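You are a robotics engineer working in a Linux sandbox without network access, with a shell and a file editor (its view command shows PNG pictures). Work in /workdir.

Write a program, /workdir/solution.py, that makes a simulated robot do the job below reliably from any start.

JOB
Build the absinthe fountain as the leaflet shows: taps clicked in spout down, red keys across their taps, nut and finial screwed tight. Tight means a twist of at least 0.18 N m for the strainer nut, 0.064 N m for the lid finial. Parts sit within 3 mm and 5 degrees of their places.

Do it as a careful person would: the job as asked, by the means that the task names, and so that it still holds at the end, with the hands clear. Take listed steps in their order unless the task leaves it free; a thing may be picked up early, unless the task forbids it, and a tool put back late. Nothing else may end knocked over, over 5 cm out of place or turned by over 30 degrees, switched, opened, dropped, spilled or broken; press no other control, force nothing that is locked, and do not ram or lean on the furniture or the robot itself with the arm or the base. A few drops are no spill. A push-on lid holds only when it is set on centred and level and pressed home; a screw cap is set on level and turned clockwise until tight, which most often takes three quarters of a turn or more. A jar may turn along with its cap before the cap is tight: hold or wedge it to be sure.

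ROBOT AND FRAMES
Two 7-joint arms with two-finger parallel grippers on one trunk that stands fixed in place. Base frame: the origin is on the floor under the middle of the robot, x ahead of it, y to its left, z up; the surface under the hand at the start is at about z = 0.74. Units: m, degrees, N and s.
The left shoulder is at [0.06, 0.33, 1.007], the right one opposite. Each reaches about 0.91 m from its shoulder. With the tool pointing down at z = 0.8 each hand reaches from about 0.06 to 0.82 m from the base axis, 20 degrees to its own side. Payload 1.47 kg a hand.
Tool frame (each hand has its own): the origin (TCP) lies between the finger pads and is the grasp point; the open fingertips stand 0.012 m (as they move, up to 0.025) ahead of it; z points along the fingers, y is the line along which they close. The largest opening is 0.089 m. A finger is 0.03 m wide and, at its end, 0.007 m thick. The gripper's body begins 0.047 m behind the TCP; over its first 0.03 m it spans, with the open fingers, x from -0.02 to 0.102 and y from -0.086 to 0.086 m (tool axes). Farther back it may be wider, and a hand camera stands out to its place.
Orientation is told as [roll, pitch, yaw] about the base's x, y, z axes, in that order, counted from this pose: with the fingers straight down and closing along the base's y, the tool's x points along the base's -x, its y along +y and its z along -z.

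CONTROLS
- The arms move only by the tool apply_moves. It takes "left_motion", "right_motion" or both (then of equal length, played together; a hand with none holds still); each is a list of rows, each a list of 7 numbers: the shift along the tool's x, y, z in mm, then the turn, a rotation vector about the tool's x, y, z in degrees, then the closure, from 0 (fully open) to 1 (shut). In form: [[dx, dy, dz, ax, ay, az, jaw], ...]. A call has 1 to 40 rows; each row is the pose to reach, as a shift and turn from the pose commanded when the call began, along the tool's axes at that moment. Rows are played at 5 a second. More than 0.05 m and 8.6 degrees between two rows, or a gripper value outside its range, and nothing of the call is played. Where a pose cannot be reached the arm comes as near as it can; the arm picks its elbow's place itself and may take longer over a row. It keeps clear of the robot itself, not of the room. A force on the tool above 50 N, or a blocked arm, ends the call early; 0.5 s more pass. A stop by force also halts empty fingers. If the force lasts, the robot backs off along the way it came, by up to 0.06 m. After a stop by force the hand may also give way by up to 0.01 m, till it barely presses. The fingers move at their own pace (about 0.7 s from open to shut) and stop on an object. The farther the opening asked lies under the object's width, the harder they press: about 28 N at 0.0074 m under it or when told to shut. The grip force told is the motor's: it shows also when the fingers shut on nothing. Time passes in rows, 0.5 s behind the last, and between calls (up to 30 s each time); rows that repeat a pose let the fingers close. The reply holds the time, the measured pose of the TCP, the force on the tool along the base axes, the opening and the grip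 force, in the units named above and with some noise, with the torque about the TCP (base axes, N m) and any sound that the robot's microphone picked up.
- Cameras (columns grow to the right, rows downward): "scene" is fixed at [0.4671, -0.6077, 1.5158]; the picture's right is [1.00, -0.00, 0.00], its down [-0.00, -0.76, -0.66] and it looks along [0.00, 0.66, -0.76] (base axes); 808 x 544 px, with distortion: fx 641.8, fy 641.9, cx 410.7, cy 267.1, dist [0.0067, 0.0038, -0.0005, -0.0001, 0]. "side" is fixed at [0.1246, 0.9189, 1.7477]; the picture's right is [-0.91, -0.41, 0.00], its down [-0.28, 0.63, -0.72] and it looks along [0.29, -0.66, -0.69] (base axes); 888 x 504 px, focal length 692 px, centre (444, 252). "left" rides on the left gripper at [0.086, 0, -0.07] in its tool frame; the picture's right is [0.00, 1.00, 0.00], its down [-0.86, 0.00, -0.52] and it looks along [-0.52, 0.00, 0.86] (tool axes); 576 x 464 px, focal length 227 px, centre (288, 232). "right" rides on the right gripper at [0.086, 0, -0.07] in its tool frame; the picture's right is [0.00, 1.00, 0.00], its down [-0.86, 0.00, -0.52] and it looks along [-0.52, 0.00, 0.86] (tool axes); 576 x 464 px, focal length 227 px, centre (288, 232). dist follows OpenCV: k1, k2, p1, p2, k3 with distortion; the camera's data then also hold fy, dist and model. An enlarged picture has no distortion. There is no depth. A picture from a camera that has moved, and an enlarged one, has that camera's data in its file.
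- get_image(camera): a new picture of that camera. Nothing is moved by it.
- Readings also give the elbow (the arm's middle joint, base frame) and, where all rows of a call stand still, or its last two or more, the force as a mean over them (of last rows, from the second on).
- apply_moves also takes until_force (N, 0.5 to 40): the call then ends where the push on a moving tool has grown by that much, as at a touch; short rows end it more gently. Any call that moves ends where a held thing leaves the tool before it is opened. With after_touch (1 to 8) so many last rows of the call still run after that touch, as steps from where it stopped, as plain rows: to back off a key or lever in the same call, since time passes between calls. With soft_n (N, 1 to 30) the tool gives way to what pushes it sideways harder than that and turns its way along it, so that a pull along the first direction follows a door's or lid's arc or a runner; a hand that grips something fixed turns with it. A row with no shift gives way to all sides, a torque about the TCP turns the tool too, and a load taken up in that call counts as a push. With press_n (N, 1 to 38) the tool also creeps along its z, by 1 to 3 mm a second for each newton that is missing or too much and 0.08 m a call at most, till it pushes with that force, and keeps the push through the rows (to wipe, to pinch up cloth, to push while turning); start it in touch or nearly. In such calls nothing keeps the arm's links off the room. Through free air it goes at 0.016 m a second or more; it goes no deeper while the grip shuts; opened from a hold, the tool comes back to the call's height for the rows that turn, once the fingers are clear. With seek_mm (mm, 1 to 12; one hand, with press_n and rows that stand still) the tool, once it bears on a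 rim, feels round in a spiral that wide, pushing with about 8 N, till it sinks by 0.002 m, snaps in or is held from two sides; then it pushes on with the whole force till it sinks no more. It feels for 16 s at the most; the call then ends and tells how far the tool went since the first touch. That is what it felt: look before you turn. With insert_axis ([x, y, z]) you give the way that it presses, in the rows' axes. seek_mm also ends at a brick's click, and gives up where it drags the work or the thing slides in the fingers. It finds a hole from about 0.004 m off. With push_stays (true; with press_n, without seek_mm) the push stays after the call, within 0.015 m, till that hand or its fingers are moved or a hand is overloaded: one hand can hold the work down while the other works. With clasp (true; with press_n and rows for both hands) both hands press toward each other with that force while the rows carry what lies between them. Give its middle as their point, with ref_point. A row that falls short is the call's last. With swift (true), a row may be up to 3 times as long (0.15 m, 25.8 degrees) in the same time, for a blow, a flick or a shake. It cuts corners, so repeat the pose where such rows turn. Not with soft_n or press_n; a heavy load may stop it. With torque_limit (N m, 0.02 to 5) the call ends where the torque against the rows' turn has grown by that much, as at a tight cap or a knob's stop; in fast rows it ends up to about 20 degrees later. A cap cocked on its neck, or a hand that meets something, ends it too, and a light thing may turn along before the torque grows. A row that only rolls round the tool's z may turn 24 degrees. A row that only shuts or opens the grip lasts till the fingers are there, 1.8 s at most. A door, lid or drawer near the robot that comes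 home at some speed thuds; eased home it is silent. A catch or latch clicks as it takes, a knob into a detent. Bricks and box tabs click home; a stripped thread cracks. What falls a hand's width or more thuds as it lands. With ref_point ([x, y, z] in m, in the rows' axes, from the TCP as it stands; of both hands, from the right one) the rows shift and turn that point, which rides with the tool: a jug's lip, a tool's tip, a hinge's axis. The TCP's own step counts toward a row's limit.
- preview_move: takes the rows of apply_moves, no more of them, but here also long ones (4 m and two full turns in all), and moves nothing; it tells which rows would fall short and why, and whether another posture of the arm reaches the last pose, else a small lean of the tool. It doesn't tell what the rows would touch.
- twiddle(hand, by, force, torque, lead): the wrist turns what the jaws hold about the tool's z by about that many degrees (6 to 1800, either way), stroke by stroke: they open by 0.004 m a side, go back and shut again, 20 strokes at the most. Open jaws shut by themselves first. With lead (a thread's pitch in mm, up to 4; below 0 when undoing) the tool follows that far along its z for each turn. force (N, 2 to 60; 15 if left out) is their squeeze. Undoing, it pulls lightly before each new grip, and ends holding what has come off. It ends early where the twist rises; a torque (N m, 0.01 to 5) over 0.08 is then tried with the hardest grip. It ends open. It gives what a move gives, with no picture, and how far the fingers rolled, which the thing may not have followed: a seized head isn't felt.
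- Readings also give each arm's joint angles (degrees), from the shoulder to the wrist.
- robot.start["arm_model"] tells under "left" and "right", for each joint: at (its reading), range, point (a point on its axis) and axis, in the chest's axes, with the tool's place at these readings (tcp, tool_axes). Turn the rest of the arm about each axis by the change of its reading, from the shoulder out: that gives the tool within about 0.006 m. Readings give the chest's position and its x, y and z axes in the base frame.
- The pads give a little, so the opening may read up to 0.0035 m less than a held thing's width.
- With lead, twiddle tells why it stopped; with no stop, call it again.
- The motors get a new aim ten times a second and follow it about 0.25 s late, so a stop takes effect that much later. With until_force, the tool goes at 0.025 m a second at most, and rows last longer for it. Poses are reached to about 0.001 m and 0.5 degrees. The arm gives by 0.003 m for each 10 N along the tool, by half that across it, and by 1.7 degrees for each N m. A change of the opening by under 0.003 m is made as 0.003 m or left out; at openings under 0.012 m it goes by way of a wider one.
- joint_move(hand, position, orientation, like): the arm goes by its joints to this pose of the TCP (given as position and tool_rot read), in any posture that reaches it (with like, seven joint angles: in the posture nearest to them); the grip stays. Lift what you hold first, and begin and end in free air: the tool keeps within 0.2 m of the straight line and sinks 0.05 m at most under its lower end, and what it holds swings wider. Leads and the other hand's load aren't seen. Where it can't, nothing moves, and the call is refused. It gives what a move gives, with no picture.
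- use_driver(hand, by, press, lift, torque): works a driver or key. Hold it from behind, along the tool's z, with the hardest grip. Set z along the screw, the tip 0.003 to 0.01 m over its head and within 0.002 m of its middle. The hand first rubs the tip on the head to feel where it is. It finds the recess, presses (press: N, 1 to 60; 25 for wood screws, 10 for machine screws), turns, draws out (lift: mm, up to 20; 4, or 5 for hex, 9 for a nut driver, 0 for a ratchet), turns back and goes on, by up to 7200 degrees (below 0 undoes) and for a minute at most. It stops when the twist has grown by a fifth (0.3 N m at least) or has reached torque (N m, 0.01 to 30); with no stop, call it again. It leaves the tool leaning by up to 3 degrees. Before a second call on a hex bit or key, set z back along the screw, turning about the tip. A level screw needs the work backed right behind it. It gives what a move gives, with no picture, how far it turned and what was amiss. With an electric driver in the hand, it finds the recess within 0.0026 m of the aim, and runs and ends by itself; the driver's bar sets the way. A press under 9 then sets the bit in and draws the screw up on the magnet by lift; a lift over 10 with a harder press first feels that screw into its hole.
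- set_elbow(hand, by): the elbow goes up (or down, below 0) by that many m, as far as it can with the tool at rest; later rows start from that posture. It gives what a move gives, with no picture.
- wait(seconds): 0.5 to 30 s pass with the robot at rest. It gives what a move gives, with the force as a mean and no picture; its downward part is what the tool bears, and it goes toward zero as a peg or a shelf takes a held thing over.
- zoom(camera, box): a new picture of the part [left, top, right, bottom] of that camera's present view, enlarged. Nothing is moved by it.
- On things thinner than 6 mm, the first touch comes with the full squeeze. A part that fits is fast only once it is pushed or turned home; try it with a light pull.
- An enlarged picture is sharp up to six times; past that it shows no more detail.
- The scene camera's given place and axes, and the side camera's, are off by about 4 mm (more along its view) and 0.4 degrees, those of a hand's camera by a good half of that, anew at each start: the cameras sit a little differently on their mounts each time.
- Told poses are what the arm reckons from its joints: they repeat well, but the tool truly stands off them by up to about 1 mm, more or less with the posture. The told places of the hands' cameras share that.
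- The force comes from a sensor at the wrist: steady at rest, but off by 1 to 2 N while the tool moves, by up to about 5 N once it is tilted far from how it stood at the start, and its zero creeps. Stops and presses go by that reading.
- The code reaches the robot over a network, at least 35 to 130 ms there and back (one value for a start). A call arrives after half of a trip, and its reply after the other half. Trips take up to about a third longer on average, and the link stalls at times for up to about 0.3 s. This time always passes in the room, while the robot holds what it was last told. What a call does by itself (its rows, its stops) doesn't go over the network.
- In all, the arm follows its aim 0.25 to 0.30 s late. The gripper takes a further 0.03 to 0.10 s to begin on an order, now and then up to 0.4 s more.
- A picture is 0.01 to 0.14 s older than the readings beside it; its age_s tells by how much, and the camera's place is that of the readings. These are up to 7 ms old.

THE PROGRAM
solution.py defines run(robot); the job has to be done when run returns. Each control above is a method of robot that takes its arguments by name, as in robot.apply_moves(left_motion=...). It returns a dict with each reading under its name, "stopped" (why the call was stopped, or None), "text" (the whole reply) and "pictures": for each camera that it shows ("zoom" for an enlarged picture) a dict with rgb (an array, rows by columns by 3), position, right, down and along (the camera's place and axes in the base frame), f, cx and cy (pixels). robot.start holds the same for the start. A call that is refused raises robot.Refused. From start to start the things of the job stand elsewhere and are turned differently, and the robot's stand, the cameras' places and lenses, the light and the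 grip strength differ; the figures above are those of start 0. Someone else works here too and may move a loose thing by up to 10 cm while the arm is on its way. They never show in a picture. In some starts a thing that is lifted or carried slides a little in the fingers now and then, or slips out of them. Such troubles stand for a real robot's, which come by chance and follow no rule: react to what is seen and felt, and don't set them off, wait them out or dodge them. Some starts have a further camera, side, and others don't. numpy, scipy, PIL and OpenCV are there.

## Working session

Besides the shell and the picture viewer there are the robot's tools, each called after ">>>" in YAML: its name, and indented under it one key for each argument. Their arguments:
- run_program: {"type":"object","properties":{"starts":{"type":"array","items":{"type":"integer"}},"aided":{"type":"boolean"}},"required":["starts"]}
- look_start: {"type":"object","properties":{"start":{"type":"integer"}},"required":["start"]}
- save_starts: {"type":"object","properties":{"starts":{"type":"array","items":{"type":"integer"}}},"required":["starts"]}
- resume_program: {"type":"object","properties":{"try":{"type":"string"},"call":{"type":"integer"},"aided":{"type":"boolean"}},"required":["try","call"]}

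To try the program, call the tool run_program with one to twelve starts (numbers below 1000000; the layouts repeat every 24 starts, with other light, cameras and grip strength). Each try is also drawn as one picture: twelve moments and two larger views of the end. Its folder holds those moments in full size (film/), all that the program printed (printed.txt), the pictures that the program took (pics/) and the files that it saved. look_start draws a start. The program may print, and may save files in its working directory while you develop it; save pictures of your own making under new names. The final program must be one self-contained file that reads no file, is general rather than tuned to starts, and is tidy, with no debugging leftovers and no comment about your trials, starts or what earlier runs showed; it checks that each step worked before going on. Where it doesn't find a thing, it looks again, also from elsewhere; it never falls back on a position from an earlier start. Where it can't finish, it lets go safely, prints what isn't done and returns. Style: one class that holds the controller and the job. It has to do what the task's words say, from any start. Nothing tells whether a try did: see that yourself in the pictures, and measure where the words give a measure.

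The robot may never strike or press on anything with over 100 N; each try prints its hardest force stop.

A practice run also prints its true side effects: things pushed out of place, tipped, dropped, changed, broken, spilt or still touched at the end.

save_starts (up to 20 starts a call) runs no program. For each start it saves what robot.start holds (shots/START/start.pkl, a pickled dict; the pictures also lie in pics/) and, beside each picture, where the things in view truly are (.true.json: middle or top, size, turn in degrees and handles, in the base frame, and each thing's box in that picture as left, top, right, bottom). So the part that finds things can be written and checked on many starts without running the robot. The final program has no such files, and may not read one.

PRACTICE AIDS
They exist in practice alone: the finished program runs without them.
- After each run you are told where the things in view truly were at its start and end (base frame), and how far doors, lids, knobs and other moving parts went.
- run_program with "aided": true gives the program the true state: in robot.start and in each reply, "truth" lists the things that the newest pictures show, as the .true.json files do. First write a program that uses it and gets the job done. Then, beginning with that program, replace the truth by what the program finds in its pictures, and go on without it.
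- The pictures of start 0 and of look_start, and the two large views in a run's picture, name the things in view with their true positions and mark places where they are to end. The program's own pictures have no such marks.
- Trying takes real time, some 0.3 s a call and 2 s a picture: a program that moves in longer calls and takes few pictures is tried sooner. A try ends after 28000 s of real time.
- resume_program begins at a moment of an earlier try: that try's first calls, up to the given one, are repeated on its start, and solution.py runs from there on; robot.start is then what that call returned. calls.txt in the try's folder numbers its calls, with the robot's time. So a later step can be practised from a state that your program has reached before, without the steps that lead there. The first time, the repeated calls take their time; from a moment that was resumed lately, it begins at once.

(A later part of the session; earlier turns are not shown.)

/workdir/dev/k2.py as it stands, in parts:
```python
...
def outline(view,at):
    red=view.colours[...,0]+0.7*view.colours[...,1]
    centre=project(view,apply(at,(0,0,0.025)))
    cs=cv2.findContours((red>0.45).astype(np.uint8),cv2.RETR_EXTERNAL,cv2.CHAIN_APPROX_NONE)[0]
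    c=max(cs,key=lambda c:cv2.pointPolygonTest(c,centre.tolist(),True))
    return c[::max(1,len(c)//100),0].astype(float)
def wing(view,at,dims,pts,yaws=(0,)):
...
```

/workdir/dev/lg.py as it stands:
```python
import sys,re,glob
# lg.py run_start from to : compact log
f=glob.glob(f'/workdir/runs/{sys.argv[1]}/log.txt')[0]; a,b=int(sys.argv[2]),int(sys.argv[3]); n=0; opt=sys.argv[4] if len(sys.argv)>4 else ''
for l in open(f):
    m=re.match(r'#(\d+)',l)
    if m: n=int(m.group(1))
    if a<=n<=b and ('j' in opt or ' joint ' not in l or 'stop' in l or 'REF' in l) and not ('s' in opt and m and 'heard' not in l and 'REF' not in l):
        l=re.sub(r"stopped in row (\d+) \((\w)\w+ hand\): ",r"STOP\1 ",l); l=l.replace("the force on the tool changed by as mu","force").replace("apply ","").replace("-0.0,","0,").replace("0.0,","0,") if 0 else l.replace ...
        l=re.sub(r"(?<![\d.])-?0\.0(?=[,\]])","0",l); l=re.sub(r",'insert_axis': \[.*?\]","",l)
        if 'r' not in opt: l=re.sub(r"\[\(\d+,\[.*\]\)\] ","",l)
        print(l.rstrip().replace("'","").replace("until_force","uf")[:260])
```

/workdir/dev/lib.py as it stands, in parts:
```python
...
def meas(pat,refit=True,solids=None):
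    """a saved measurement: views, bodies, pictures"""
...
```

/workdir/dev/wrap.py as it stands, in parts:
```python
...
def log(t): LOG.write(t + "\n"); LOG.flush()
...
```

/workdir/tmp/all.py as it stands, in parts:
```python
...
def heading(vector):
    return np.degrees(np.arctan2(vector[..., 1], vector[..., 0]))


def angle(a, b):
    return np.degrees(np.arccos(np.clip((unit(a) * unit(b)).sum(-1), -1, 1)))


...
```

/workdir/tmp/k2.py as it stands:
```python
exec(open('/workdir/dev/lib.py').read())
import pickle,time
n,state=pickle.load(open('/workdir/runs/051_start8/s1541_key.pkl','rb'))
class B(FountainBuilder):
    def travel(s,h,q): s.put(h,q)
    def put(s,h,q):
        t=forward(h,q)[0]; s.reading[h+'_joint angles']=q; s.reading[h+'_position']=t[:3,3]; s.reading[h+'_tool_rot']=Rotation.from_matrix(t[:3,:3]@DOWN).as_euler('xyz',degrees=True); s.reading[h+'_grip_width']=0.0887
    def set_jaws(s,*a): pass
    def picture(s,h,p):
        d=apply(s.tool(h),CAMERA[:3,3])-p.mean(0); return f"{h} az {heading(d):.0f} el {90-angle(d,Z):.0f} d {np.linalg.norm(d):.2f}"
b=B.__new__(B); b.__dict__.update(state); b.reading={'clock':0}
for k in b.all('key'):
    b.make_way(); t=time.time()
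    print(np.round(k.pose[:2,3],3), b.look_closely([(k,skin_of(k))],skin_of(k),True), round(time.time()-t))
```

```bash
cd /workdir; cat > dev/k3.py <<'E'
exec(open('/workdir/dev/k2.py').read().split("if __name__")[0])
TR={0:[(.484,-.231,-24),(.375,-.135,171),(.716,.025,16),(.496,.023,-84)],2:[(.646,-.287,138),(.514,-.349,62),(.788,-.09,0),(.425,-.217,164)],
3:[(.376,-.33,42),(.469,-.325,162),(.5,-.055,6),(.471,-.204,-47)],5:[(.494,-.158,42),(.48,-.241,44),(.552,.034,92),(.731,-.113,-43)]}
dims=(11.5,2.6,18,32,1.9); C=[]
for s in (0,2,3,5):
    L=open(f'/workdir/runs/052_start{s}/log.txt').read().split('\n')
    for i,l in enumerate(L):
        if l.startswith('== take key'):
            name=next(x for x in L[i:] if x.startswith('   m')).split()[0]
            views,B,Ps=meas(f'052_start{s}/{name}')
            at=B[0].pose; t=min(TR[s],key=lambda t:np.hypot(*(at[:2,3]-t[:2])))
            w=wing(views[0],at,dims,outline(views[0],at)); e=lambda y:(y-t[2]+90)%180-90
            C.append((vars(views[0]),at,t))
            print(s,name,f"old {e(heading(at[:3,0])):5.1f} new {e(heading(at[:3,0])+w.x[2]):5.1f} c{np.median(np.abs(w.fun)):.2f} g{w.x[3]:.2f} el{90-angle(views[0].eye-at[:3,3],Z):.0f} tilt {angle(at[:3,2],Z):.1f}")
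pickle.dump(C,open('/workdir/tmp/conf.pkl','wb'))
E
python3 dev/k3.py
```

```text
0 m0567_39_key old   5.1 new  -1.0 c0.05 g0.11 el28 tilt 0.0
0 m0644_72_key old   0.5 new   1.2 c0.11 g0.00 el37 tilt 0.0
0 m0690_84_key old   4.5 new   0.4 c0.10 g0.05 el64 tilt 0.0
0 m0739_96_key old   2.4 new   0.6 c0.04 g0.07 el64 tilt 0.0
2 m0596_46_key old   0.3 new   0.3 c0.06 g0.21 el89 tilt 0.0
2 m0704_91_key old  -0.3 new   0.9 c0.15 g0.11 el64 tilt 0.0
2 m0798_24_key old  -0.3 new  -0.1 c0.16 g-0.47 el81 tilt 0.0
2 m0841_37_key old   7.6 new   0.1 c0.11 g-0.04 el56 tilt 0.0
3 m0620_43_key old  -0.4 new  -0.2 c0.07 g0.05 el46 tilt 0.0
3 m0720_85_key old   0.5 new   0.6 c0.10 g-0.55 el81 tilt 0.0
3 m0762_97_key old  -4.7 new   0.0 c0.13 g0.08 el73 tilt 0.0
3 m0815_20_key old   7.4 new   1.1 c0.11 g0.01 el55 tilt 0.0
5 m0520_39_key old  -0.6 new   0.1 c0.10 g-0.65 el80 tilt 0.0
5 m0566_51_key old   0.5 new  -0.1 c0.06 g-0.16 el37 tilt 0.0
5 m0610_63_key old  -7.0 new  -0.4 c0.11 g-0.05 el54 tilt 0.0
5 m0693_96_key old   5.0 new  -0.8 c0.05 g0.10 el63 tilt 0.0
```

```bash
cd /workdir; python3 dev/lg.py 052_start0 1092 1124 | cut -c1-190; for s in 2 3 5; do grep -B14 "nut is tight" runs/052_start$s/log.txt | grep "twist\|tight" | tr '\n' ' '; echo; done;  for s in 0 2 3 5; do grep -B60 "finial is tight" runs/052_start$s/log.txt | grep "twist\|tight" | tr '\n' ' '; echo; done
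```

```text
#1092 2077.3 {torque_limit: 0.216} l p=[619.7,42.2,997.5] r=[0.1,9.9,92.2] F=[0.9,-0.7,-0.1] M=[0.1,0.03,-0.05] w=26.1
   twist -0.051 from 1350
#1093 2078.6  l p=[619.7,42.2,997.5] r=[0.1,9.9,92.2] F=[0.1,-0.9,-1.0] M=[0.11,0.01,-0.02] w=40.3
#1094 2080.7 {swift: True} l p=[618.3,39.0,997.1] r=[-0.1,10.0,-147.8] F=[0.1,-1.6,-1.1] M=[0.26,-0.01,0.02] w=40.3
#1095 2081.9  l p=[618.1,39.1,996.9] r=[-0.1,10.0,-147.8] F=[-0.4,-0.8,-1.1] M=[0.22,0,0] w=25.5
#1096 2085.6 {torque_limit: 0.216} l p=[619.5,42.1,996.5] r=[-0.1,10.1,91.7] F=[1.5,-4.2,-1.1] M=[0.19,-0.01,0] w=25.5
   twist 0.001 from 1470
#1097 2086.8  l p=[619.3,43.0,996.5] r=[-0.1,10.1,92.2] F=[0,-1.3,-1.0] M=[0.17,-0.01,-0.02] w=40.3
#1098 2088.7 {swift: True} l p=[618.1,39.5,996.9] r=[0,9.8,-147.8] F=[0.4,-1.3,-1.1] M=[0.2,0.04,0.02] w=40.3
#1099 2089.9  l p=[618.1,39.3,997.0] r=[0,9.9,-147.8] F=[0.8,-1.5,-1.3] M=[0.19,0.06,0.03] w=25.5
#1100 2093.6 {torque_limit: 0.216} l p=[619.7,41.9,996.3] r=[0,9.8,92.0] F=[0.8,-3.0,-1.4] M=[0.15,0.01,-0.01] w=25.5
   twist -0.009 from 1590
#1101 2094.8  l p=[619.7,42.7,996.4] r=[0,9.8,92.0] F=[0.2,-1.1,-1.2] M=[0.14,0.03,-0.02] w=40.3
#1102 2096.7 {swift: True} l p=[618.4,39.0,997.1] r=[0,10.1,-147.9] F=[0.4,-0.6,-1.5] M=[0.12,0.04,0] w=40.3
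#1103 2097.9  l p=[618.6,39.3,996.6] r=[-0.1,9.9,-147.6] F=[0.3,-0.6,-0.7] M=[0.15,0.01,0.01] w=26.1
#1104 2101.6 {torque_limit: 0.216} l p=[619.8,41.4,996.1] r=[0,9.9,91.8] F=[1.4,-2.7,-1.1] M=[0.1,0.09,-0.05] w=26.1
   twist -0.050 from 1710
#1105 2102.9  l p=[619.7,42.3,996.1] r=[0,9.9,92.3] F=[0.2,-1.1,-1.2] M=[0.14,0.03,-0.02] w=40.3
#1106 2104.8 {swift: True} l p=[617.4,38.1,996.1] r=[0,10.2,-147.6] F=[0.1,-0.9,-1.6] M=[0.15,-0.02,0] w=40.3
#1107 2106.0  l p=[617.2,38.6,995.7] r=[-0.2,10.2,-147.7] F=[-1.4,0.6,-1.4] M=[0.21,-0.04,0.01] w=25.5
#1108 2109.7 {torque_limit: 0.216} l p=[619.7,42.8,995.4] r=[-0.2,10.1,92.0] F=[-0.5,1.7,-1.3] M=[0.1,0.06,0] w=25.5
   twist -0.000 from 1830
#1109 2111.0  l p=[619.7,42.0,995.9] r=[-0.1,10.1,92.0] F=[0.6,-1.0,-1.3] M=[0.12,0.07,-0.04] w=40.3
#1110 2113.0 {swift: True} l p=[618.4,38.7,996.5] r=[-0.1,10.0,-148.0] F=[0.2,-1.1,-1.4] M=[0.16,-0.01,0] w=40.3
#1111 2114.2  l p=[617.8,39.0,995.8] r=[-0.2,10.0,-148.0] F=[-0.5,-0.9,-0.6] M=[0.2,-0.03,0.02] w=25.5
#1112 2117.9 {torque_limit: 0.216} l p=[619.4,42.1,995.6] r=[-0.1,10.0,92.1] F=[0.4,-0.4,-1.4] M=[0.08,0.03,-0.04] w=25.5
   twist -0.040 from 1950
#1113 2119.2  l p=[619.4,42.1,995.6] r=[-0.1,10.0,92.1] F=[0.2,-0.8,-1.2] M=[0.08,0.03,-0.02] w=40.3
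#1114 2121.0 {swift: True} l p=[617.4,40.0,995.6] r=[0.1,9.8,-147.8] F=[0.3,-1.0,-1.3] M=[0.18,0.03,0.01] w=40.3
#1115 2122.7  l p=[617.6,38.9,995.3] r=[0.1,9.9,-148.0] F=[1.6,-2.8,-1.2] M=[0.16,-0.06,-0.01] w=26.1
#1116 2125.0 {torque_limit: 0.216} l p=[617.5,41.2,995.0] r=[0.1,9.9,146.9] F=[0.6,-0.5,-1.9] M=[0.1,0.01,0.01] w=26.1
   twist 0.011 from 2070
#1117 2126.2  l p=[617.5,41.2,995.0] r=[0.1,9.9,146.9] F=[0.3,-0.7,-1.9] M=[0.09,0,0.01] w=40.3
#1118 2127.5 {swift: True} l p=[618.1,39.7,996.1] r=[0.3,10.2,-147.7] F=[0.4,-0.9,-1.5] M=[0.17,0.02,0.01] w=40.3
#1119 2128.7  l p=[617.9,39.0,995.7] r=[0.2,10.1,-147.8] F=[0.8,-1.6,-1.5] M=[0.19,0.01,0.03] w=26.1
#1120 2130.0 {swift: True} l p=[617.7,41.5,995.1] r=[0.2,10.1,151.9] F=[0.1,-1.6,-1.8] M=[0.15,0.05,0.41] w=25.5
   twist 0.415 from 2135
== #1120 2130s the nut is tight at 0.42 N m
#1121 2131.2  l p=[617.8,41.5,995.1] r=[0.1,10.1,151.3] F=[0.5,-0.8,-1.7] M=[0.1,0.05,0] w=40.3
#1122 2133.5  l p=[609.0,46.2,1054.5] r=[0.1,10.2,151.3] F=[0.2,-1.1,-1.8] M=[0.14,-0.01,0] w=40.3
   twist -0.017 from 1950    twist 0.015 from 2070    twist 0.225 from 2135    twist 0.294 from 2196 == #1241 2311s the nut is tight at 0.27 N m 
   twist -0.042 from 1950    twist 0.008 from 2070    twist 0.191 from 2135    twist 0.270 from 2196 == #1209 2226s the nut is tight at 0.29 N m 
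   twist -0.011 from 1950    twist -0.011 from 2070    twist 0.279 from 2135 == #1038 1960s the nut is tight at 0.27 N m 
   twist -0.026 from 0    twist -0.052 from 120    twist -0.042 from 240    twist -0.006 from 360    twist -0.052 from 480    twist -0.033 from 600    twist -0.015 from 720    twist -0.034 from 840    twist -0.114 from 960    twist 0.167 from 1071 == #1285 2472s the finial is tight at 0.17 N m 
   twist -0.019 from 635    twist 0.185 from 646    twist -0.020 from 736    twist -0.029 from 747    twist 0.044 from 749    twist 0.171 from 760    twist 0.040 from 850    twist 0.189 from 861    twist 0.040 from 951    twist -0.024 from 962    twist 0.069 from 965    twist 0.055 from 976    twist 0.104 from 987    twist 0.079 from 1074    twist 0.242 from 1085 == #1503 2790s the finial is tight at 0.22 N m 
   twist -0.044 from 0    twist -0.001 from 120    twist -0.028 from 240    twist -0.031 from 360    twist 0.000 from 480    twist -0.030 from 600    twist -0.027 from 720    twist -0.031 from 840    twist -0.071 from 960    twist 0.060 from 1069    twist 0.136 from 1080 == #1380 2570s the finial is tight at 0.15 N m 
   twist 0.016 from 0    twist 0.025 from 120    twist 0.004 from 240    twist 0.021 from 360    twist 0.006 from 480    twist 0.035 from 600    twist -0.001 from 720    twist 0.008 from 840    twist -0.085 from 960    twist 0.063 from 1069    twist 0.234 from 1080 == #1203 2305s the finial is tight at 0.23 N m 
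```

```bash
cd /workdir; grep -n "== turning" runs/052_start*/log.txt | cut -c1-100; python3 dev/lg.py 052_start2 1436 1480 | cut -c1-170
```

```text
runs/052_start0/log.txt:991:== turning left lean 10 arc 60..-60 cost 4.2
runs/052_start0/log.txt:1202:== turning left lean 10 arc 60..-60 cost 6.0
runs/052_start2/log.txt:1138:== turning right lean 10 arc 60..-60 cost 4.2
runs/052_start2/log.txt:1381:== turning left lean 50 arc 20..-70 cost 7.4
runs/052_start3/log.txt:1111:== turning right lean 10 arc 60..-60 cost 4.4
runs/052_start3/log.txt:1329:== turning right lean 10 arc 50..-70 cost 6.2
runs/052_start5/log.txt:944:== turning right lean 10 arc 30..-90 cost 4.2
runs/052_start5/log.txt:1151:== turning right lean 10 arc 40..-80 cost 5.9
#1436 2693.1 {swift: True} l p=[660.7,-54.3,1059.2] r=[0.1,49.8,170.0] F=[-0.9,0.4,-0.1] M=[-0.05,-0.08,-0.03] w=37.6
#1437 2694.3  l p=[659.8,-55.7,1059.3] r=[0.2,49.8,169.9] F=[-1.3,-1.9,-0.5] M=[-0.11,-0.11,-0.09] w=22.4
#1438 2695.1 {swift: True} l p=[660.7,-53.3,1059.4] r=[0.4,49.9,159.5] F=[-1.8,-2.3,0.2] M=[-0.05,-0.11,0.02] w=22.4
   twist 0.054 from 420
#1439 2697.1  l p=[660.2,-53.5,1059.9] r=[0.2,49.9,159.3] F=[-0.9,0.5,-0.3] M=[-0.07,-0.11,-0.02] w=37.6
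#1440 2698.1 {swift: True} l p=[659.7,-56.4,1058.9] r=[0.4,49.9,170.3] F=[-0.9,0.4,-0.4] M=[-0.06,-0.1,-0.04] w=37.6
#1441 2699.5  l p=[659.8,-55.8,1059.8] r=[0.4,49.9,170.3] F=[-0.9,0.4,-0.6] M=[-0.09,-0.15,-0.07] w=22.8
#1442 2700.4 {torque_limit: 0.0768} l p=[659.6,-55.0,1059.6] r=[0.5,49.9,168.4] F=[-2.7,-0.1,1.0] M=[0.23,-0.14,0] w=22.8 STOP2 the torque grew by the amount asked; the
   twist 0.011 from 431
#1443 2701.4 {swift: True} l p=[660.8,-54.0,1059.8] r=[-0.2,49.9,156.9] F=[-1.6,2.2,1.1] M=[-0.06,-0.06,0.07] w=22.8
   twist 0.053 from 433
#1444 2702.6  l p=[660.3,-53.9,1058.9] r=[-0.2,49.9,156.9] F=[-1.0,0.5,-0.1] M=[-0.06,-0.1,-0.01] w=37.2
#1445 2703.4 {swift: True} l p=[660.9,-55.2,1059.7] r=[-0.2,50.2,170.1] F=[-0.5,0.6,-0.3] M=[-0.07,-0.07,-0.05] w=37.2
#1446 2704.9  l p=[659.8,-56.4,1059.0] r=[-0.3,50.3,169.7] F=[-0.5,1.5,-0.4] M=[-0.03,-0.12,0.02] w=22.8
#1447 2707.7 {torque_limit: 0.0768} l p=[673.8,-46.1,1059.1] r=[0,49.9,80.1] F=[-0.4,1.8,-0.2] M=[-0.04,-0.17,0.16] w=22.8
   twist 0.169 from 444
#1448 2709.0  l p=[674.0,-46.6,1059.6] r=[-0.1,49.9,80.1] F=[-0.9,0.2,-0.2] M=[-0.05,-0.07,0.12] w=36.9
#1449 2711.7 {swift: True} l p=[659.8,-55.6,1058.7] r=[-0.4,50.3,169.8] F=[-0.8,0.5,-0.2] M=[-0.06,-0.09,-0.04] w=36.9
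#1450 2713.7  l p=[659.4,-56.0,1058.8] r=[-0.4,50.3,169.8] F=[-0.4,-0.1,-0.3] M=[-0.06,-0.13,-0.05] w=22.8
#1451 2714.5 {swift: True} l p=[660.5,-53.8,1059.0] r=[-0.3,50.1,158.8] F=[-1.2,-0.3,-0.5] M=[-0.08,-0.18,0.01] w=22.8
   twist 0.018 from 534
#1452 2715.7  l p=[660.3,-53.7,1059.2] r=[-0.2,50.1,158.8] F=[-1.1,0.5,-0.6] M=[-0.07,-0.15,-0.01] w=36.9
#1453 2716.7 {swift: True} l p=[659.3,-56.9,1059.2] r=[0.1,50.2,170.0] F=[-1.3,0.3,-0.4] M=[-0.05,-0.11,-0.03] w=36.9
#1454 2718.1  l p=[660.1,-56.2,1059.5] r=[0.1,50.3,170.1] F=[-0.8,0.8,1.5] M=[-0.06,-0.17,-0.05] w=22.8
#1455 2720.9 {torque_limit: 0.0768} l p=[673.7,-46.0,1059.6] r=[0,50.0,79.9] F=[0.1,0.4,1.6] M=[-0.17,-0.06,0.14] w=22.8
   twist 0.140 from 545
#1456 2722.1  l p=[674.2,-46.6,1058.8] r=[0,50.1,79.9] F=[-1.3,0.4,-0.5] M=[-0.11,-0.1,0.17] w=36.9
#1457 2724.6 {swift: True} l p=[660.5,-55.8,1059.6] r=[-0.1,50.0,170.0] F=[-1.1,0.8,-0.7] M=[-0.11,-0.17,-0.06] w=36.9
#1458 2726.7  l p=[660.1,-56.1,1059.7] r=[-0.1,50.1,170.0] F=[-1.0,0.2,0.8] M=[-0.07,-0.18,-0.04] w=22.8
#1459 2727.5 {swift: True} l p=[661.0,-53.8,1059.6] r=[-0.2,50.1,158.7] F=[-0.2,0,0.1] M=[-0.12,-0.12,-0.02] w=22.8
   twist -0.019 from 635
#1460 2728.7  l p=[660.7,-53.8,1059.9] r=[-0.2,50.2,158.8] F=[-1.3,0.6,-0.6] M=[-0.08,-0.17,-0.01] w=36.9
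#1461 2729.7 {swift: True} l p=[659.0,-57.2,1059.3] r=[0,49.8,169.8] F=[-1.3,0.4,-0.9] M=[-0.07,-0.19,-0.02] w=36.9
#1462 2730.9  l p=[659.6,-55.7,1060.0] r=[0,49.9,170.0] F=[-0.6,1.3,-0.4] M=[-0.06,-0.11,0] w=22.4
#1463 2734.0 {torque_limit: 0.0768} l p=[674.0,-46.1,1060.1] r=[0,49.9,80.0] F=[-1.1,1.3,-0.7] M=[-0.14,-0.12,0.17] w=22.4
   twist 0.185 from 646
#1464 2735.2  l p=[675.0,-46.6,1059.9] r=[-0.1,49.9,79.9] F=[-1.1,0.2,-0.7] M=[-0.1,-0.08,0.14] w=37.6
#1465 2737.1 {swift: True} l p=[659.6,-56.8,1059.7] r=[-0.2,50.0,169.9] F=[-1.1,-0.1,-0.7] M=[-0.02,-0.16,0.02] w=37.6
#1466 2738.3  l p=[660.0,-56.4,1059.8] r=[-0.3,50.1,169.8] F=[-1.3,-0.9,-0.6] M=[-0.05,-0.18,-0.03] w=22.4
#1467 2739.1 {swift: True} l p=[660.7,-54.0,1059.6] r=[-0.2,50.2,159.0] F=[-1.2,-0.5,-0.3] M=[-0.08,-0.14,-0.03] w=22.4
   twist -0.020 from 736
#1468 2740.4  l p=[660.3,-54.1,1059.8] r=[-0.2,50.3,159.0] F=[-0.9,0.7,-0.4] M=[-0.09,-0.12,-0.03] w=37.6
#1469 2741.2 {swift: True} l p=[661.2,-54.9,1060.5] r=[0.1,50.3,170.1] F=[-0.9,0.6,-0.2] M=[-0.07,-0.1,-0.02] w=37.6
#1470 2742.6  l p=[660.3,-56.0,1059.9] r=[0,50.3,169.9] F=[-0.7,0.4,0.8] M=[-0.04,-0.14,-0.02] w=22.8
#1471 2743.4 {torque_limit: 0.0768} l p=[660.1,-55.1,1060.2] r=[0.1,50.0,168.8] F=[-1.7,-1.3,-0.4] M=[0.01,-0.13,-0.05] w=22.8 STOP2 the torque grew by the amount asked; 
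   twist -0.029 from 747
#1472 2744.3 {swift: True} l p=[660.8,-54.1,1059.8] r=[-0.3,50.0,157.7] F=[-0.8,1.7,1.2] M=[-0.06,-0.16,0.06] w=22.8
   twist 0.044 from 749
#1473 2745.5  l p=[660.9,-54.9,1059.2] r=[-0.3,50.1,157.7] F=[-1.0,0.3,-0.4] M=[-0.06,-0.12,0.01] w=37.2
#1474 2746.4 {swift: True} l p=[660.1,-57.3,1059.4] r=[-0.9,50.1,169.6] F=[-1.1,0.5,-0.7] M=[-0.07,-0.16,-0.04] w=37.2
#1475 2747.7  l p=[660.0,-56.8,1059.4] r=[-0.5,50.1,170.0] F=[-0.5,1.9,0.7] M=[-0.09,-0.09,0] w=22.8
#1476 2750.5 {torque_limit: 0.0768} l p=[674.2,-46.7,1059.6] r=[-0.1,49.6,80.0] F=[-2.3,3.0,-0.3] M=[-0.06,-0.11,0.14] w=22.8
   twist 0.171 from 760
#1477 2751.7  l p=[674.6,-46.8,1059.7] r=[-0.3,49.7,80.2] F=[-1.4,0.3,-0.5] M=[-0.1,-0.11,0.18] w=36.9
#1478 2753.6 {swift: True} l p=[660.7,-57.1,1059.0] r=[-0.6,50.1,169.9] F=[-1.3,0.6,-0.4] M=[-0.07,-0.15,-0.05] w=36.9
#1479 2755.0  l p=[660.4,-56.7,1059.4] r=[-0.6,50.1,169.9] F=[-1.0,1.4,-0.2] M=[-0.04,-0.09,-0.02] w=22.8
#1480 2755.8 {swift: True} l p=[661.0,-54.3,1059.5] r=[-0.7,50.2,159.0] F=[-0.9,0.2,-0.8] M=[-0.13,-0.2,0.04] w=22.8
   twist 0.040 from 850
```

```bash
cd /workdir; python3 dev/lg.py 052_start2 1492 1507 | cut -c1-170;  python3 dev/lg.py 052_start3 1372 1383 | cut -c1-170; python3 dev/lg.py 052_start0 1278 1287 | cut -c1-170
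```

```text
#1492 2774.7 {torque_limit: 0.0768} l p=[659.8,-55.5,1060.2] r=[-0.1,50.1,167.1] F=[-1.0,1.4,-0.6] M=[-0.07,-0.14,-0.01] w=22.4 STOP2 the torque grew by the amount asked;
   twist -0.024 from 962
#1493 2775.5 {swift: True} l p=[660.7,-53.4,1060.0] r=[-0.1,50.2,156.6] F=[0.5,-0.1,0.1] M=[-0.16,-0.16,0.07] w=22.4
   twist 0.069 from 965
#1494 2776.3 {swift: True} l p=[661.9,-51.1,1059.9] r=[0,50.1,145.4] F=[0,1.6,1.0] M=[-0.12,-0.19,0.07] w=22.4
   twist 0.055 from 976
#1495 2777.5  l p=[661.4,-51.3,1059.1] r=[0,50.1,145.4] F=[-1.1,0.2,-0.7] M=[-0.07,-0.16,0.06] w=37.6
#1496 2779.4 {swift: True} l p=[659.4,-55.7,1059.3] r=[-0.5,50.1,170.3] F=[-0.8,0.2,-0.4] M=[-0.03,-0.11,0] w=37.6
#1497 2780.7  l p=[659.0,-56.0,1059.5] r=[-0.6,50.1,170.2] F=[-0.9,0,-0.3] M=[-0.07,-0.11,-0.07] w=22.8
#1498 2783.6 {torque_limit: 0.0768} l p=[673.7,-44.8,1059.9] r=[-0.4,49.5,83.1] F=[-1.6,1.7,-0.8] M=[-0.21,-0.17,0.08] w=22.8 STOP11 the torque grew by the amount asked; 
   twist 0.104 from 987
#1499 2785.7  l p=[673.6,-45.5,1059.9] r=[-0.5,49.6,83.6] F=[-1.6,0.2,-0.8] M=[-0.12,-0.14,0.2] w=36.9
#1500 2787.4 {swift: True} l p=[659.3,-56.7,1060.5] r=[-0.1,50.1,170.6] F=[-1.2,0.2,-0.5] M=[-0.04,-0.16,-0.01] w=36.9
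#1501 2788.8  l p=[659.1,-56.0,1059.9] r=[-0.2,50.1,170.6] F=[-0.7,2.1,-0.2] M=[-0.07,-0.23,-0.04] w=22.8
#1502 2789.7 {swift: True} l p=[659.8,-53.7,1059.8] r=[-0.2,50.2,159.6] F=[0.6,1.6,-0.4] M=[-0.12,-0.15,0.1] w=22.8
   twist 0.079 from 1074
#1503 2790.5 {swift: True} l p=[660.9,-51.5,1060.1] r=[-0.2,50.0,148.6] F=[-1.5,0.6,-0.6] M=[-0.02,-0.22,0.24] w=22.8
   twist 0.242 from 1085
== #1503 2790s the finial is tight at 0.22 N m
#1504 2791.8  l p=[660.4,-51.4,1059.4] r=[-0.2,50.0,148.5] F=[-1.4,0.5,-0.6] M=[-0.09,-0.18,0.04] w=37.6
#1505 2794.0  l p=[621.8,-28.0,1098.2] r=[-0.2,50.0,148.5] F=[-1.1,0.5,-0.6] M=[-0.09,-0.15,0.01] w=37.6
#1506 2795.0  r p=[638.4,-115.7,1024.2] r=[-60.5,0.2,149.9] F=[-0.8,-3.9,7.5] M=[0.44,0.05,0.42] w=0.0
#1507 2797.4  r p=[612.3,-160.3,1048.3] r=[-60.0,0,149.9] F=[2.6,-0.6,-1.9] M=[0.29,0,0.34] w=0.0
#1372 2555.6  r p=[618.9,-10.7,1062.9] r=[0.2,10.1,153.0] F=[-0.3,0.3,-1.7] M=[-0.07,-0.08,-0.01] w=37.2
#1373 2557.5 {swift: True} r p=[621.8,-14.7,1063.0] r=[0,9.8,-86.7] F=[-0.1,0.8,-1.5] M=[-0.09,-0.01,-0.02] w=37.2
#1374 2559.5  r p=[621.4,-14.3,1061.8] r=[0.1,9.7,-86.8] F=[-0.6,0.5,-2.9] M=[-0.12,-0.09,-0.01] w=22.5
#1375 2563.0 {torque_limit: 0.0768} r p=[618.6,-10.6,1061.7] r=[0.3,10.1,164.6] F=[-0.2,0.5,-1.3] M=[0.01,-0.05,-0.07] w=22.5 STOP15 the torque grew by the amount asked; 
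   twist -0.071 from 960
#1376 2564.6 {swift: True} r p=[618.1,-10.6,1061.6] r=[0.1,10.0,153.9] F=[-0.4,0,-0.9] M=[-0.06,-0.09,0.06] w=22.5
   twist 0.060 from 1069
#1377 2565.8  r p=[618.1,-10.4,1060.5] r=[0.1,10.1,153.9] F=[-0.3,0.5,-1.2] M=[-0.1,-0.06,-0.01] w=36.5
#1378 2567.6 {swift: True} r p=[621.0,-14.2,1061.4] r=[0.2,10.1,-86.2] F=[-0.3,0.3,-1.1] M=[-0.01,-0.03,-0.02] w=36.5
#1379 2568.8  r p=[621.1,-13.8,1060.2] r=[0.2,10.0,-86.2] F=[-0.6,0.8,-1.2] M=[-0.07,-0.03,0] w=22.7
#1380 2569.6 {swift: True} r p=[620.3,-13.8,1060.2] r=[0,10.0,-97.1] F=[-1.5,1.3,-1.3] M=[-0.1,0.04,0.14] w=22.7
   twist 0.136 from 1080
== #1380 2570s the finial is tight at 0.15 N m
#1381 2570.8  r p=[620.7,-14.2,1060.7] r=[0.1,10.0,-97.7] F=[-0.4,0.7,-1.4] M=[-0.07,-0.07,-0.02] w=36.7
#1382 2572.9  r p=[619.0,-24.6,1119.4] r=[0.1,10.0,-97.6] F=[0,1.2,-1.6] M=[-0.13,0,-0.03] w=36.7
#1383 2573.9  l p=[591.4,46.1,1024.9] r=[60.5,0.1,-149.7] F=[1.4,2.3,7.8] M=[-0.05,0.06,-0.02] w=0.0
#1278 2459.8  l p=[621.5,44.5,1062.2] r=[-0.1,10.3,92.3] F=[0.1,-1.0,-1.6] M=[0.09,0.01,-0.02] w=36.8
#1279 2461.7 {swift: True} l p=[620.2,40.0,1062.6] r=[0.1,10.2,-147.7] F=[0.4,-1.4,-1.1] M=[0.22,0.02,0.02] w=36.8
#1280 2462.9  l p=[620.2,40.3,1063.0] r=[0,10.3,-147.7] F=[1.2,-0.4,-0.3] M=[0.23,0.05,0.01] w=22.9
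#1281 2466.7 {torque_limit: 0.0768} l p=[621.1,43.8,1062.6] r=[0,10.2,100.7] F=[1.4,-0.4,-1.5] M=[0.04,0.09,-0.11] w=22.9 STOP15 the torque grew by the amount asked; th
   twist -0.114 from 960
#1282 2468.3  l p=[621.0,43.9,1062.8] r=[0,10.2,101.0] F=[1.1,-1.2,-2.5] M=[0.1,0.16,-0.04] w=36.8
#1283 2470.3 {swift: True} l p=[619.8,39.8,1061.3] r=[0,10.0,-147.3] F=[0.4,-1.3,-2.1] M=[0.2,0.04,0.01] w=36.8
#1284 2471.6  l p=[619.5,40.0,1061.3] r=[0,10.0,-147.4] F=[0.4,-0.7,-2.0] M=[0.19,0.05,0.02] w=22.3
#1285 2472.4 {swift: True} l p=[619.6,40.3,1061.3] r=[0.1,10.0,-158.1] F=[3.0,-2.0,-2.1] M=[0.17,0.09,0.16] w=22.3
   twist 0.167 from 1071
== #1285 2472s the finial is tight at 0.17 N m
#1286 2473.7  l p=[619.4,40.3,1061.4] r=[0.1,10.0,-158.6] F=[0.9,-1.6,-2.3] M=[0.23,0.1,0.02] w=37.7
#1287 2475.9  l p=[609.3,36.7,1120.3] r=[0,10.0,-158.7] F=[0.1,-1.3,-2.5] M=[0.19,-0.02,0.01] w=37.7
```

```bash
cd /workdir; grep -h "heard" runs/052_start*/log.txt | grep -o "heard.*" | sort | uniq -c; awk '/^== step hub/{on=1} /^== step tap/{on=0} /^== step seal/{on=1} /^== step lid/{on=0} on' runs/052_start0/log.txt | grep "^==\|^   m\|inspect" | cut -c1-150; awk '/^== step hub/{on=1} /^== step tap/{on=0} on' runs/052_start3/log.txt | grep "^==\|^   m\|inspect\|route" | cut -c1-150
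```

```text
     16 heard: snap
== step hub at call 115 clock 220.3 real 284 cpu 79
== take hub at [ 0.736 -0.203  0.739] w=54 right lean 10 cost 1.7 -> right lean 10 cost 1.0 
   m0154_10_hub q=0.76/444 d=[-2.9,-1.2,-0.4] r=[0.0,0.0,0.3]
   m0154_11_hub q=0.73/295 d=[-2.2,-1.4,-1.6] r=[0.0,0.0,0.3]
   m0176_12_hub q=0.64/176 d=[-0.7,0.0,-0.9] r=[0.0,0.0,-0.9] q=0.81/1031 d=[-0.5,0.2,-6.8] r=[-0.1,-2.6,0.3]
   m0185_13_foot q=0.55/353 d=[1.1,0.6,2.8] r=[0.0,0.0,-3.3] q=0.80/776 d=[0.5,0.1,-0.3] r=[0.2,-0.5,-0.0]
   inspect hub [ 0.3  0.1 -1.2] [-0.   0.5  3.2]
== #185 332s the hub is off its seat: 1.3 mm, 3.2 degrees
== step hub at call 185 clock 331.5 real 399 cpu 104
   m0201_14_foot q=0.55/169 d=[-0.3,1.1,-2.6] r=[0.0,0.0,-0.0] q=0.77/816 d=[-0.2,-0.2,-0.3] r=[0.3,0.3,-0.1]
   inspect hub [0.2 1.2 1. ] [-0.3  0.1  3.1]
== #201 359s the hub is off its seat: 1.6 mm, 3.1 degrees
   m0225_15_foot q=0.60/373 d=[-2.0,-2.5,-0.1] r=[0.0,0.0,-0.2] q=0.79/712 d=[-1.0,-0.8,-0.8] r=[0.0,0.5,0.2]
   inspect hub [-0.7 -0.2  0.6] [ 0.  -0.3  0.3]
== #225 400s the hub sits: 1.0 mm, 0.4 degrees
== step seal at call 786 clock 1411.8 real 1556 cpu 342
== take seal at [ 0.544 -0.245  0.74 ] w=42 right lean 10 cost 1.3 -> right lean 10 cost 1.1 
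   m0795_19_seal q=0.86/225 d=[-1.3,-0.5,-1.3] r=[0.0,0.0,0.0]
== #800 1441s SETBACK the right hand closed to 0 mm instead of 42
== step seal at call 802 clock 1445.0 real 1581 cpu 344
   m0863_20_foot q=0.39/4076 d=[8.3,-0.8,-0.5] r=[0.0,0.0,30.2]
   m0863_21_foot q=0.52/4093 d=[-0.2,-0.8,0.8] r=[0.0,0.0,15.2]
   m0863_22_foot q=0.52/4127 d=[-1.0,-0.2,-2.3] r=[0.0,0.0,0.3]
   m0863_23_foot q=0.52/4165 d=[-0.2,-0.8,0.7] r=[0.0,0.0,-14.8]
   m0863_24_foot q=0.32/4250 d=[-1.1,0.1,-2.1] r=[0.0,0.0,-17.4]
   m0863_25_foot q=0.30/4398 d=[-1.1,0.1,-1.7] r=[0.0,0.0,-6.7]
== step seal at call 863 clock 1577.0 real 1793 cpu 458
== take seal at [ 0.474 -0.262  0.741] w=42 right lean 10 cost 1.3 -> right lean 10 cost 1.2 
   m0873_26_seal q=0.83/240 d=[-1.7,-0.7,-2.1] r=[0.0,0.0,-0.0]
   m0894_27_seal q=0.76/99 d=[1.5,-0.4,-0.8] r=[0.0,0.0,-0.0] q=0.73/348 d=[1.6,0.5,-2.0] r=[0.3,0.4,-0.0]
   m0909_28_foot q=0.55/2663 d=[-0.9,-0.4,0.7] r=[0.0,0.0,-0.2] q=0.79/289 d=[-0.8,-0.9,-0.3] r=[0.1,0.2,0.4]
   inspect seal [ 0.3 -0.4 -0.3] [0.3 0.4 0.7]
== #909 1696s the seal sits: 0.7 mm, 0.5 degrees
== step bowl at call 909 clock 1696.2 real 1905 cpu 483
== take bowl at [0.701 0.234 0.74 ] w=5.5 left lean 0 cost 1.1 -> left lean 0 cost 0.8 
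   m0920_29_bowl q=0.69/357 d=[-0.7,-0.8,-1.6] r=[0.0,0.0,-0.0]
   m0943_30_bowl q=0.36/106 d=[-0.5,-0.0,-2.3] r=[0.0,0.0,-0.1] q=0.70/1014 d=[-0.2,0.2,-6.8] r=[0.4,0.2,1.5]
   m0953_31_foot q=0.39/4219 d=[-1.5,-0.8,0.8] r=[0.0,0.0,3.5] q=0.64/1189 d=[-1.0,-0.5,-0.8] r=[-0.3,-0.2,6.1]
   inspect bowl [ 1.8  0.1 -0.2] [-0.3 -0.2  2.8]
== #953 1780s the bowl sits: 1.8 mm, 0.3 degrees
== step nut at call 953 clock 1780.5 real 2003 cpu 506
== take nut at [ 0.489 -0.07   0.749] w=22 left lean 2 cost 1.7 -> right lean 30 cost 1.3 RELAY
   m0964_32_nut q=0.65/246 d=[1.2,-0.8,0.2] r=[0.0,-0.0,-0.6]
   m0964_33_nut q=0.36/182 d=[1.9,0.1,0.1] r=[-0.0,0.0,0.8]
   m0981_34_nut q=0.68/280 d=[-0.2,0.1,0.2] r=[-0.3,-0.2,0.0]
== take nut at [0.403 0.046 0.936] w=25.6 held -> right lean 30 cost 1.3 
   m1006_35_nut q=0.43/39 d=[0.5,-0.2,-0.0] r=[0.0,0.0,-0.0] q=0.71/322 d=[3.2,2.1,-1.9] r=[0.1,0.7,-0.3]
== step nut at call 1021 clock 1932.1 real 2205 cpu 542
== turning left lean 10 arc 60..-60 cost 4.2
   m1036_36_foot q=0.41/2008 d=[1.6,1.9,0.9] r=[0.0,0.0,-0.3] q=0.70/286 d=[-1.6,0.4,-1.7] r=[0.2,0.4,-0.0]
   inspect nut [-1.2 -0.1  7. ] [0.1 0.7 0.2]
== #1120 2130s the nut is tight at 0.42 N m
   m1129_37_foot q=0.41/1988 d=[0.1,0.8,-0.5] r=[0.0,0.0,0.3] q=0.66/281 d=[-1.6,1.8,-2.6] r=[-0.1,-0.1,0.1]
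   inspect nut [-1.5 -0.6 -0.3] [-0.   0.6  0. ]
== #1129 2144s the nut sits: 1.6 mm, 0.6 degrees
   m1139_38_foot q=0.42/2349 d=[4.4,-3.0,1.2] r=[0.0,0.0,28.3]
   m1139_39_foot q=0.48/2374 d=[0.6,-2.0,2.5] r=[0.0,0.0,14.9]
   m1139_40_foot q=0.48/2377 d=[0.8,-2.0,2.3] r=[0.0,0.0,-0.1]
   m1139_41_foot q=0.48/2377 d=[0.7,-2.0,2.4] r=[0.0,0.0,-15.1]
   m1139_42_foot q=0.44/2334 d=[4.6,-3.1,0.9] r=[0.0,0.0,-29.8]
   m1139_43_foot q=0.28/2544 d=[4.9,-2.9,0.8] r=[0.0,0.0,-17.1]
== step hub at call 116 clock 213.2 real 277 cpu 81
== take hub at [ 0.725 -0.172  0.74 ] w=54 right lean 0 cost 1.5 -> right lean 0 cost 1.0 
   m0155_10_hub q=0.74/462 d=[-1.3,0.8,-1.7] r=[0.0,0.0,0.9]
   m0155_11_hub q=0.66/311 d=[0.3,-0.6,-3.4] r=[-0.0,-0.0,1.2]
   route left spread 0 None 2s
   route left spread 12 4 2s
   m0178_12_hub q=0.66/206 d=[-1.6,2.1,-0.8] r=[0.0,0.0,-1.4] q=0.81/926 d=[0.1,0.5,-0.3] r=[0.1,0.4,0.1]
   route left spread 0 None 3s
   route left spread 12 None 3s
   route left spread 25 5 2s
   route left spread 40 3 1s
== #191 334s SETBACK no way for the left arm
== step hub at call 191 clock 333.8 real 420 cpu 112
   m0229_13_foot q=0.59/1192 d=[-0.9,-0.0,-0.1] r=[0.0,0.0,29.9]
   m0229_14_foot q=0.58/1194 d=[-0.6,-0.6,-0.8] r=[0.0,0.0,14.9]
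   m0229_15_foot q=0.58/1190 d=[-0.6,-0.6,-0.8] r=[0.0,0.0,-0.1]
   m0229_16_foot q=0.59/1189 d=[-0.1,-1.6,-1.9] r=[0.0,0.0,-14.9]
   m0229_17_foot q=0.53/1217 d=[0.2,-0.1,2.8] r=[0.0,0.0,-30.0]
   m0229_18_foot q=0.41/1271 d=[0.2,-0.6,1.7] r=[0.0,0.0,10.8]
== step hub at call 229 clock 417.3 real 522 cpu 161
   m0241_19_foot q=0.64/362 d=[0.6,-0.7,-2.4] r=[0.0,0.0,0.3] q=0.77/780 d=[-0.3,0.3,-0.7] r=[-0.3,0.0,-0.3]
   inspect hub [0.7 0.8 2.9] [-0.1  0.1 -0.5]
== #241 448s the hub is off its seat: 3.1 mm, 0.5 degrees
   m0266_20_foot q=0.67/302 d=[0.6,0.8,0.4] r=[0.0,0.0,0.1] q=0.82/739 d=[1.4,-0.1,0.5] r=[-0.2,-0.2,0.1]
   inspect hub [-0.3 -0.   3.2] [ 0.2  0.4 -0.2]
== #266 487s the hub is off its seat: 3.2 mm, 0.5 degrees
   m0292_21_foot q=0.67/379 d=[-0.6,-1.5,0.7] r=[0.0,0.0,0.1] q=0.76/795 d=[-1.6,-2.0,-0.7] r=[-0.3,0.2,-0.0]
   inspect hub [0.7 0.2 1.8] [ 0.2 -0.1 -0.4]
== #292 531s the hub sits: 1.9 mm, 0.5 degrees
```

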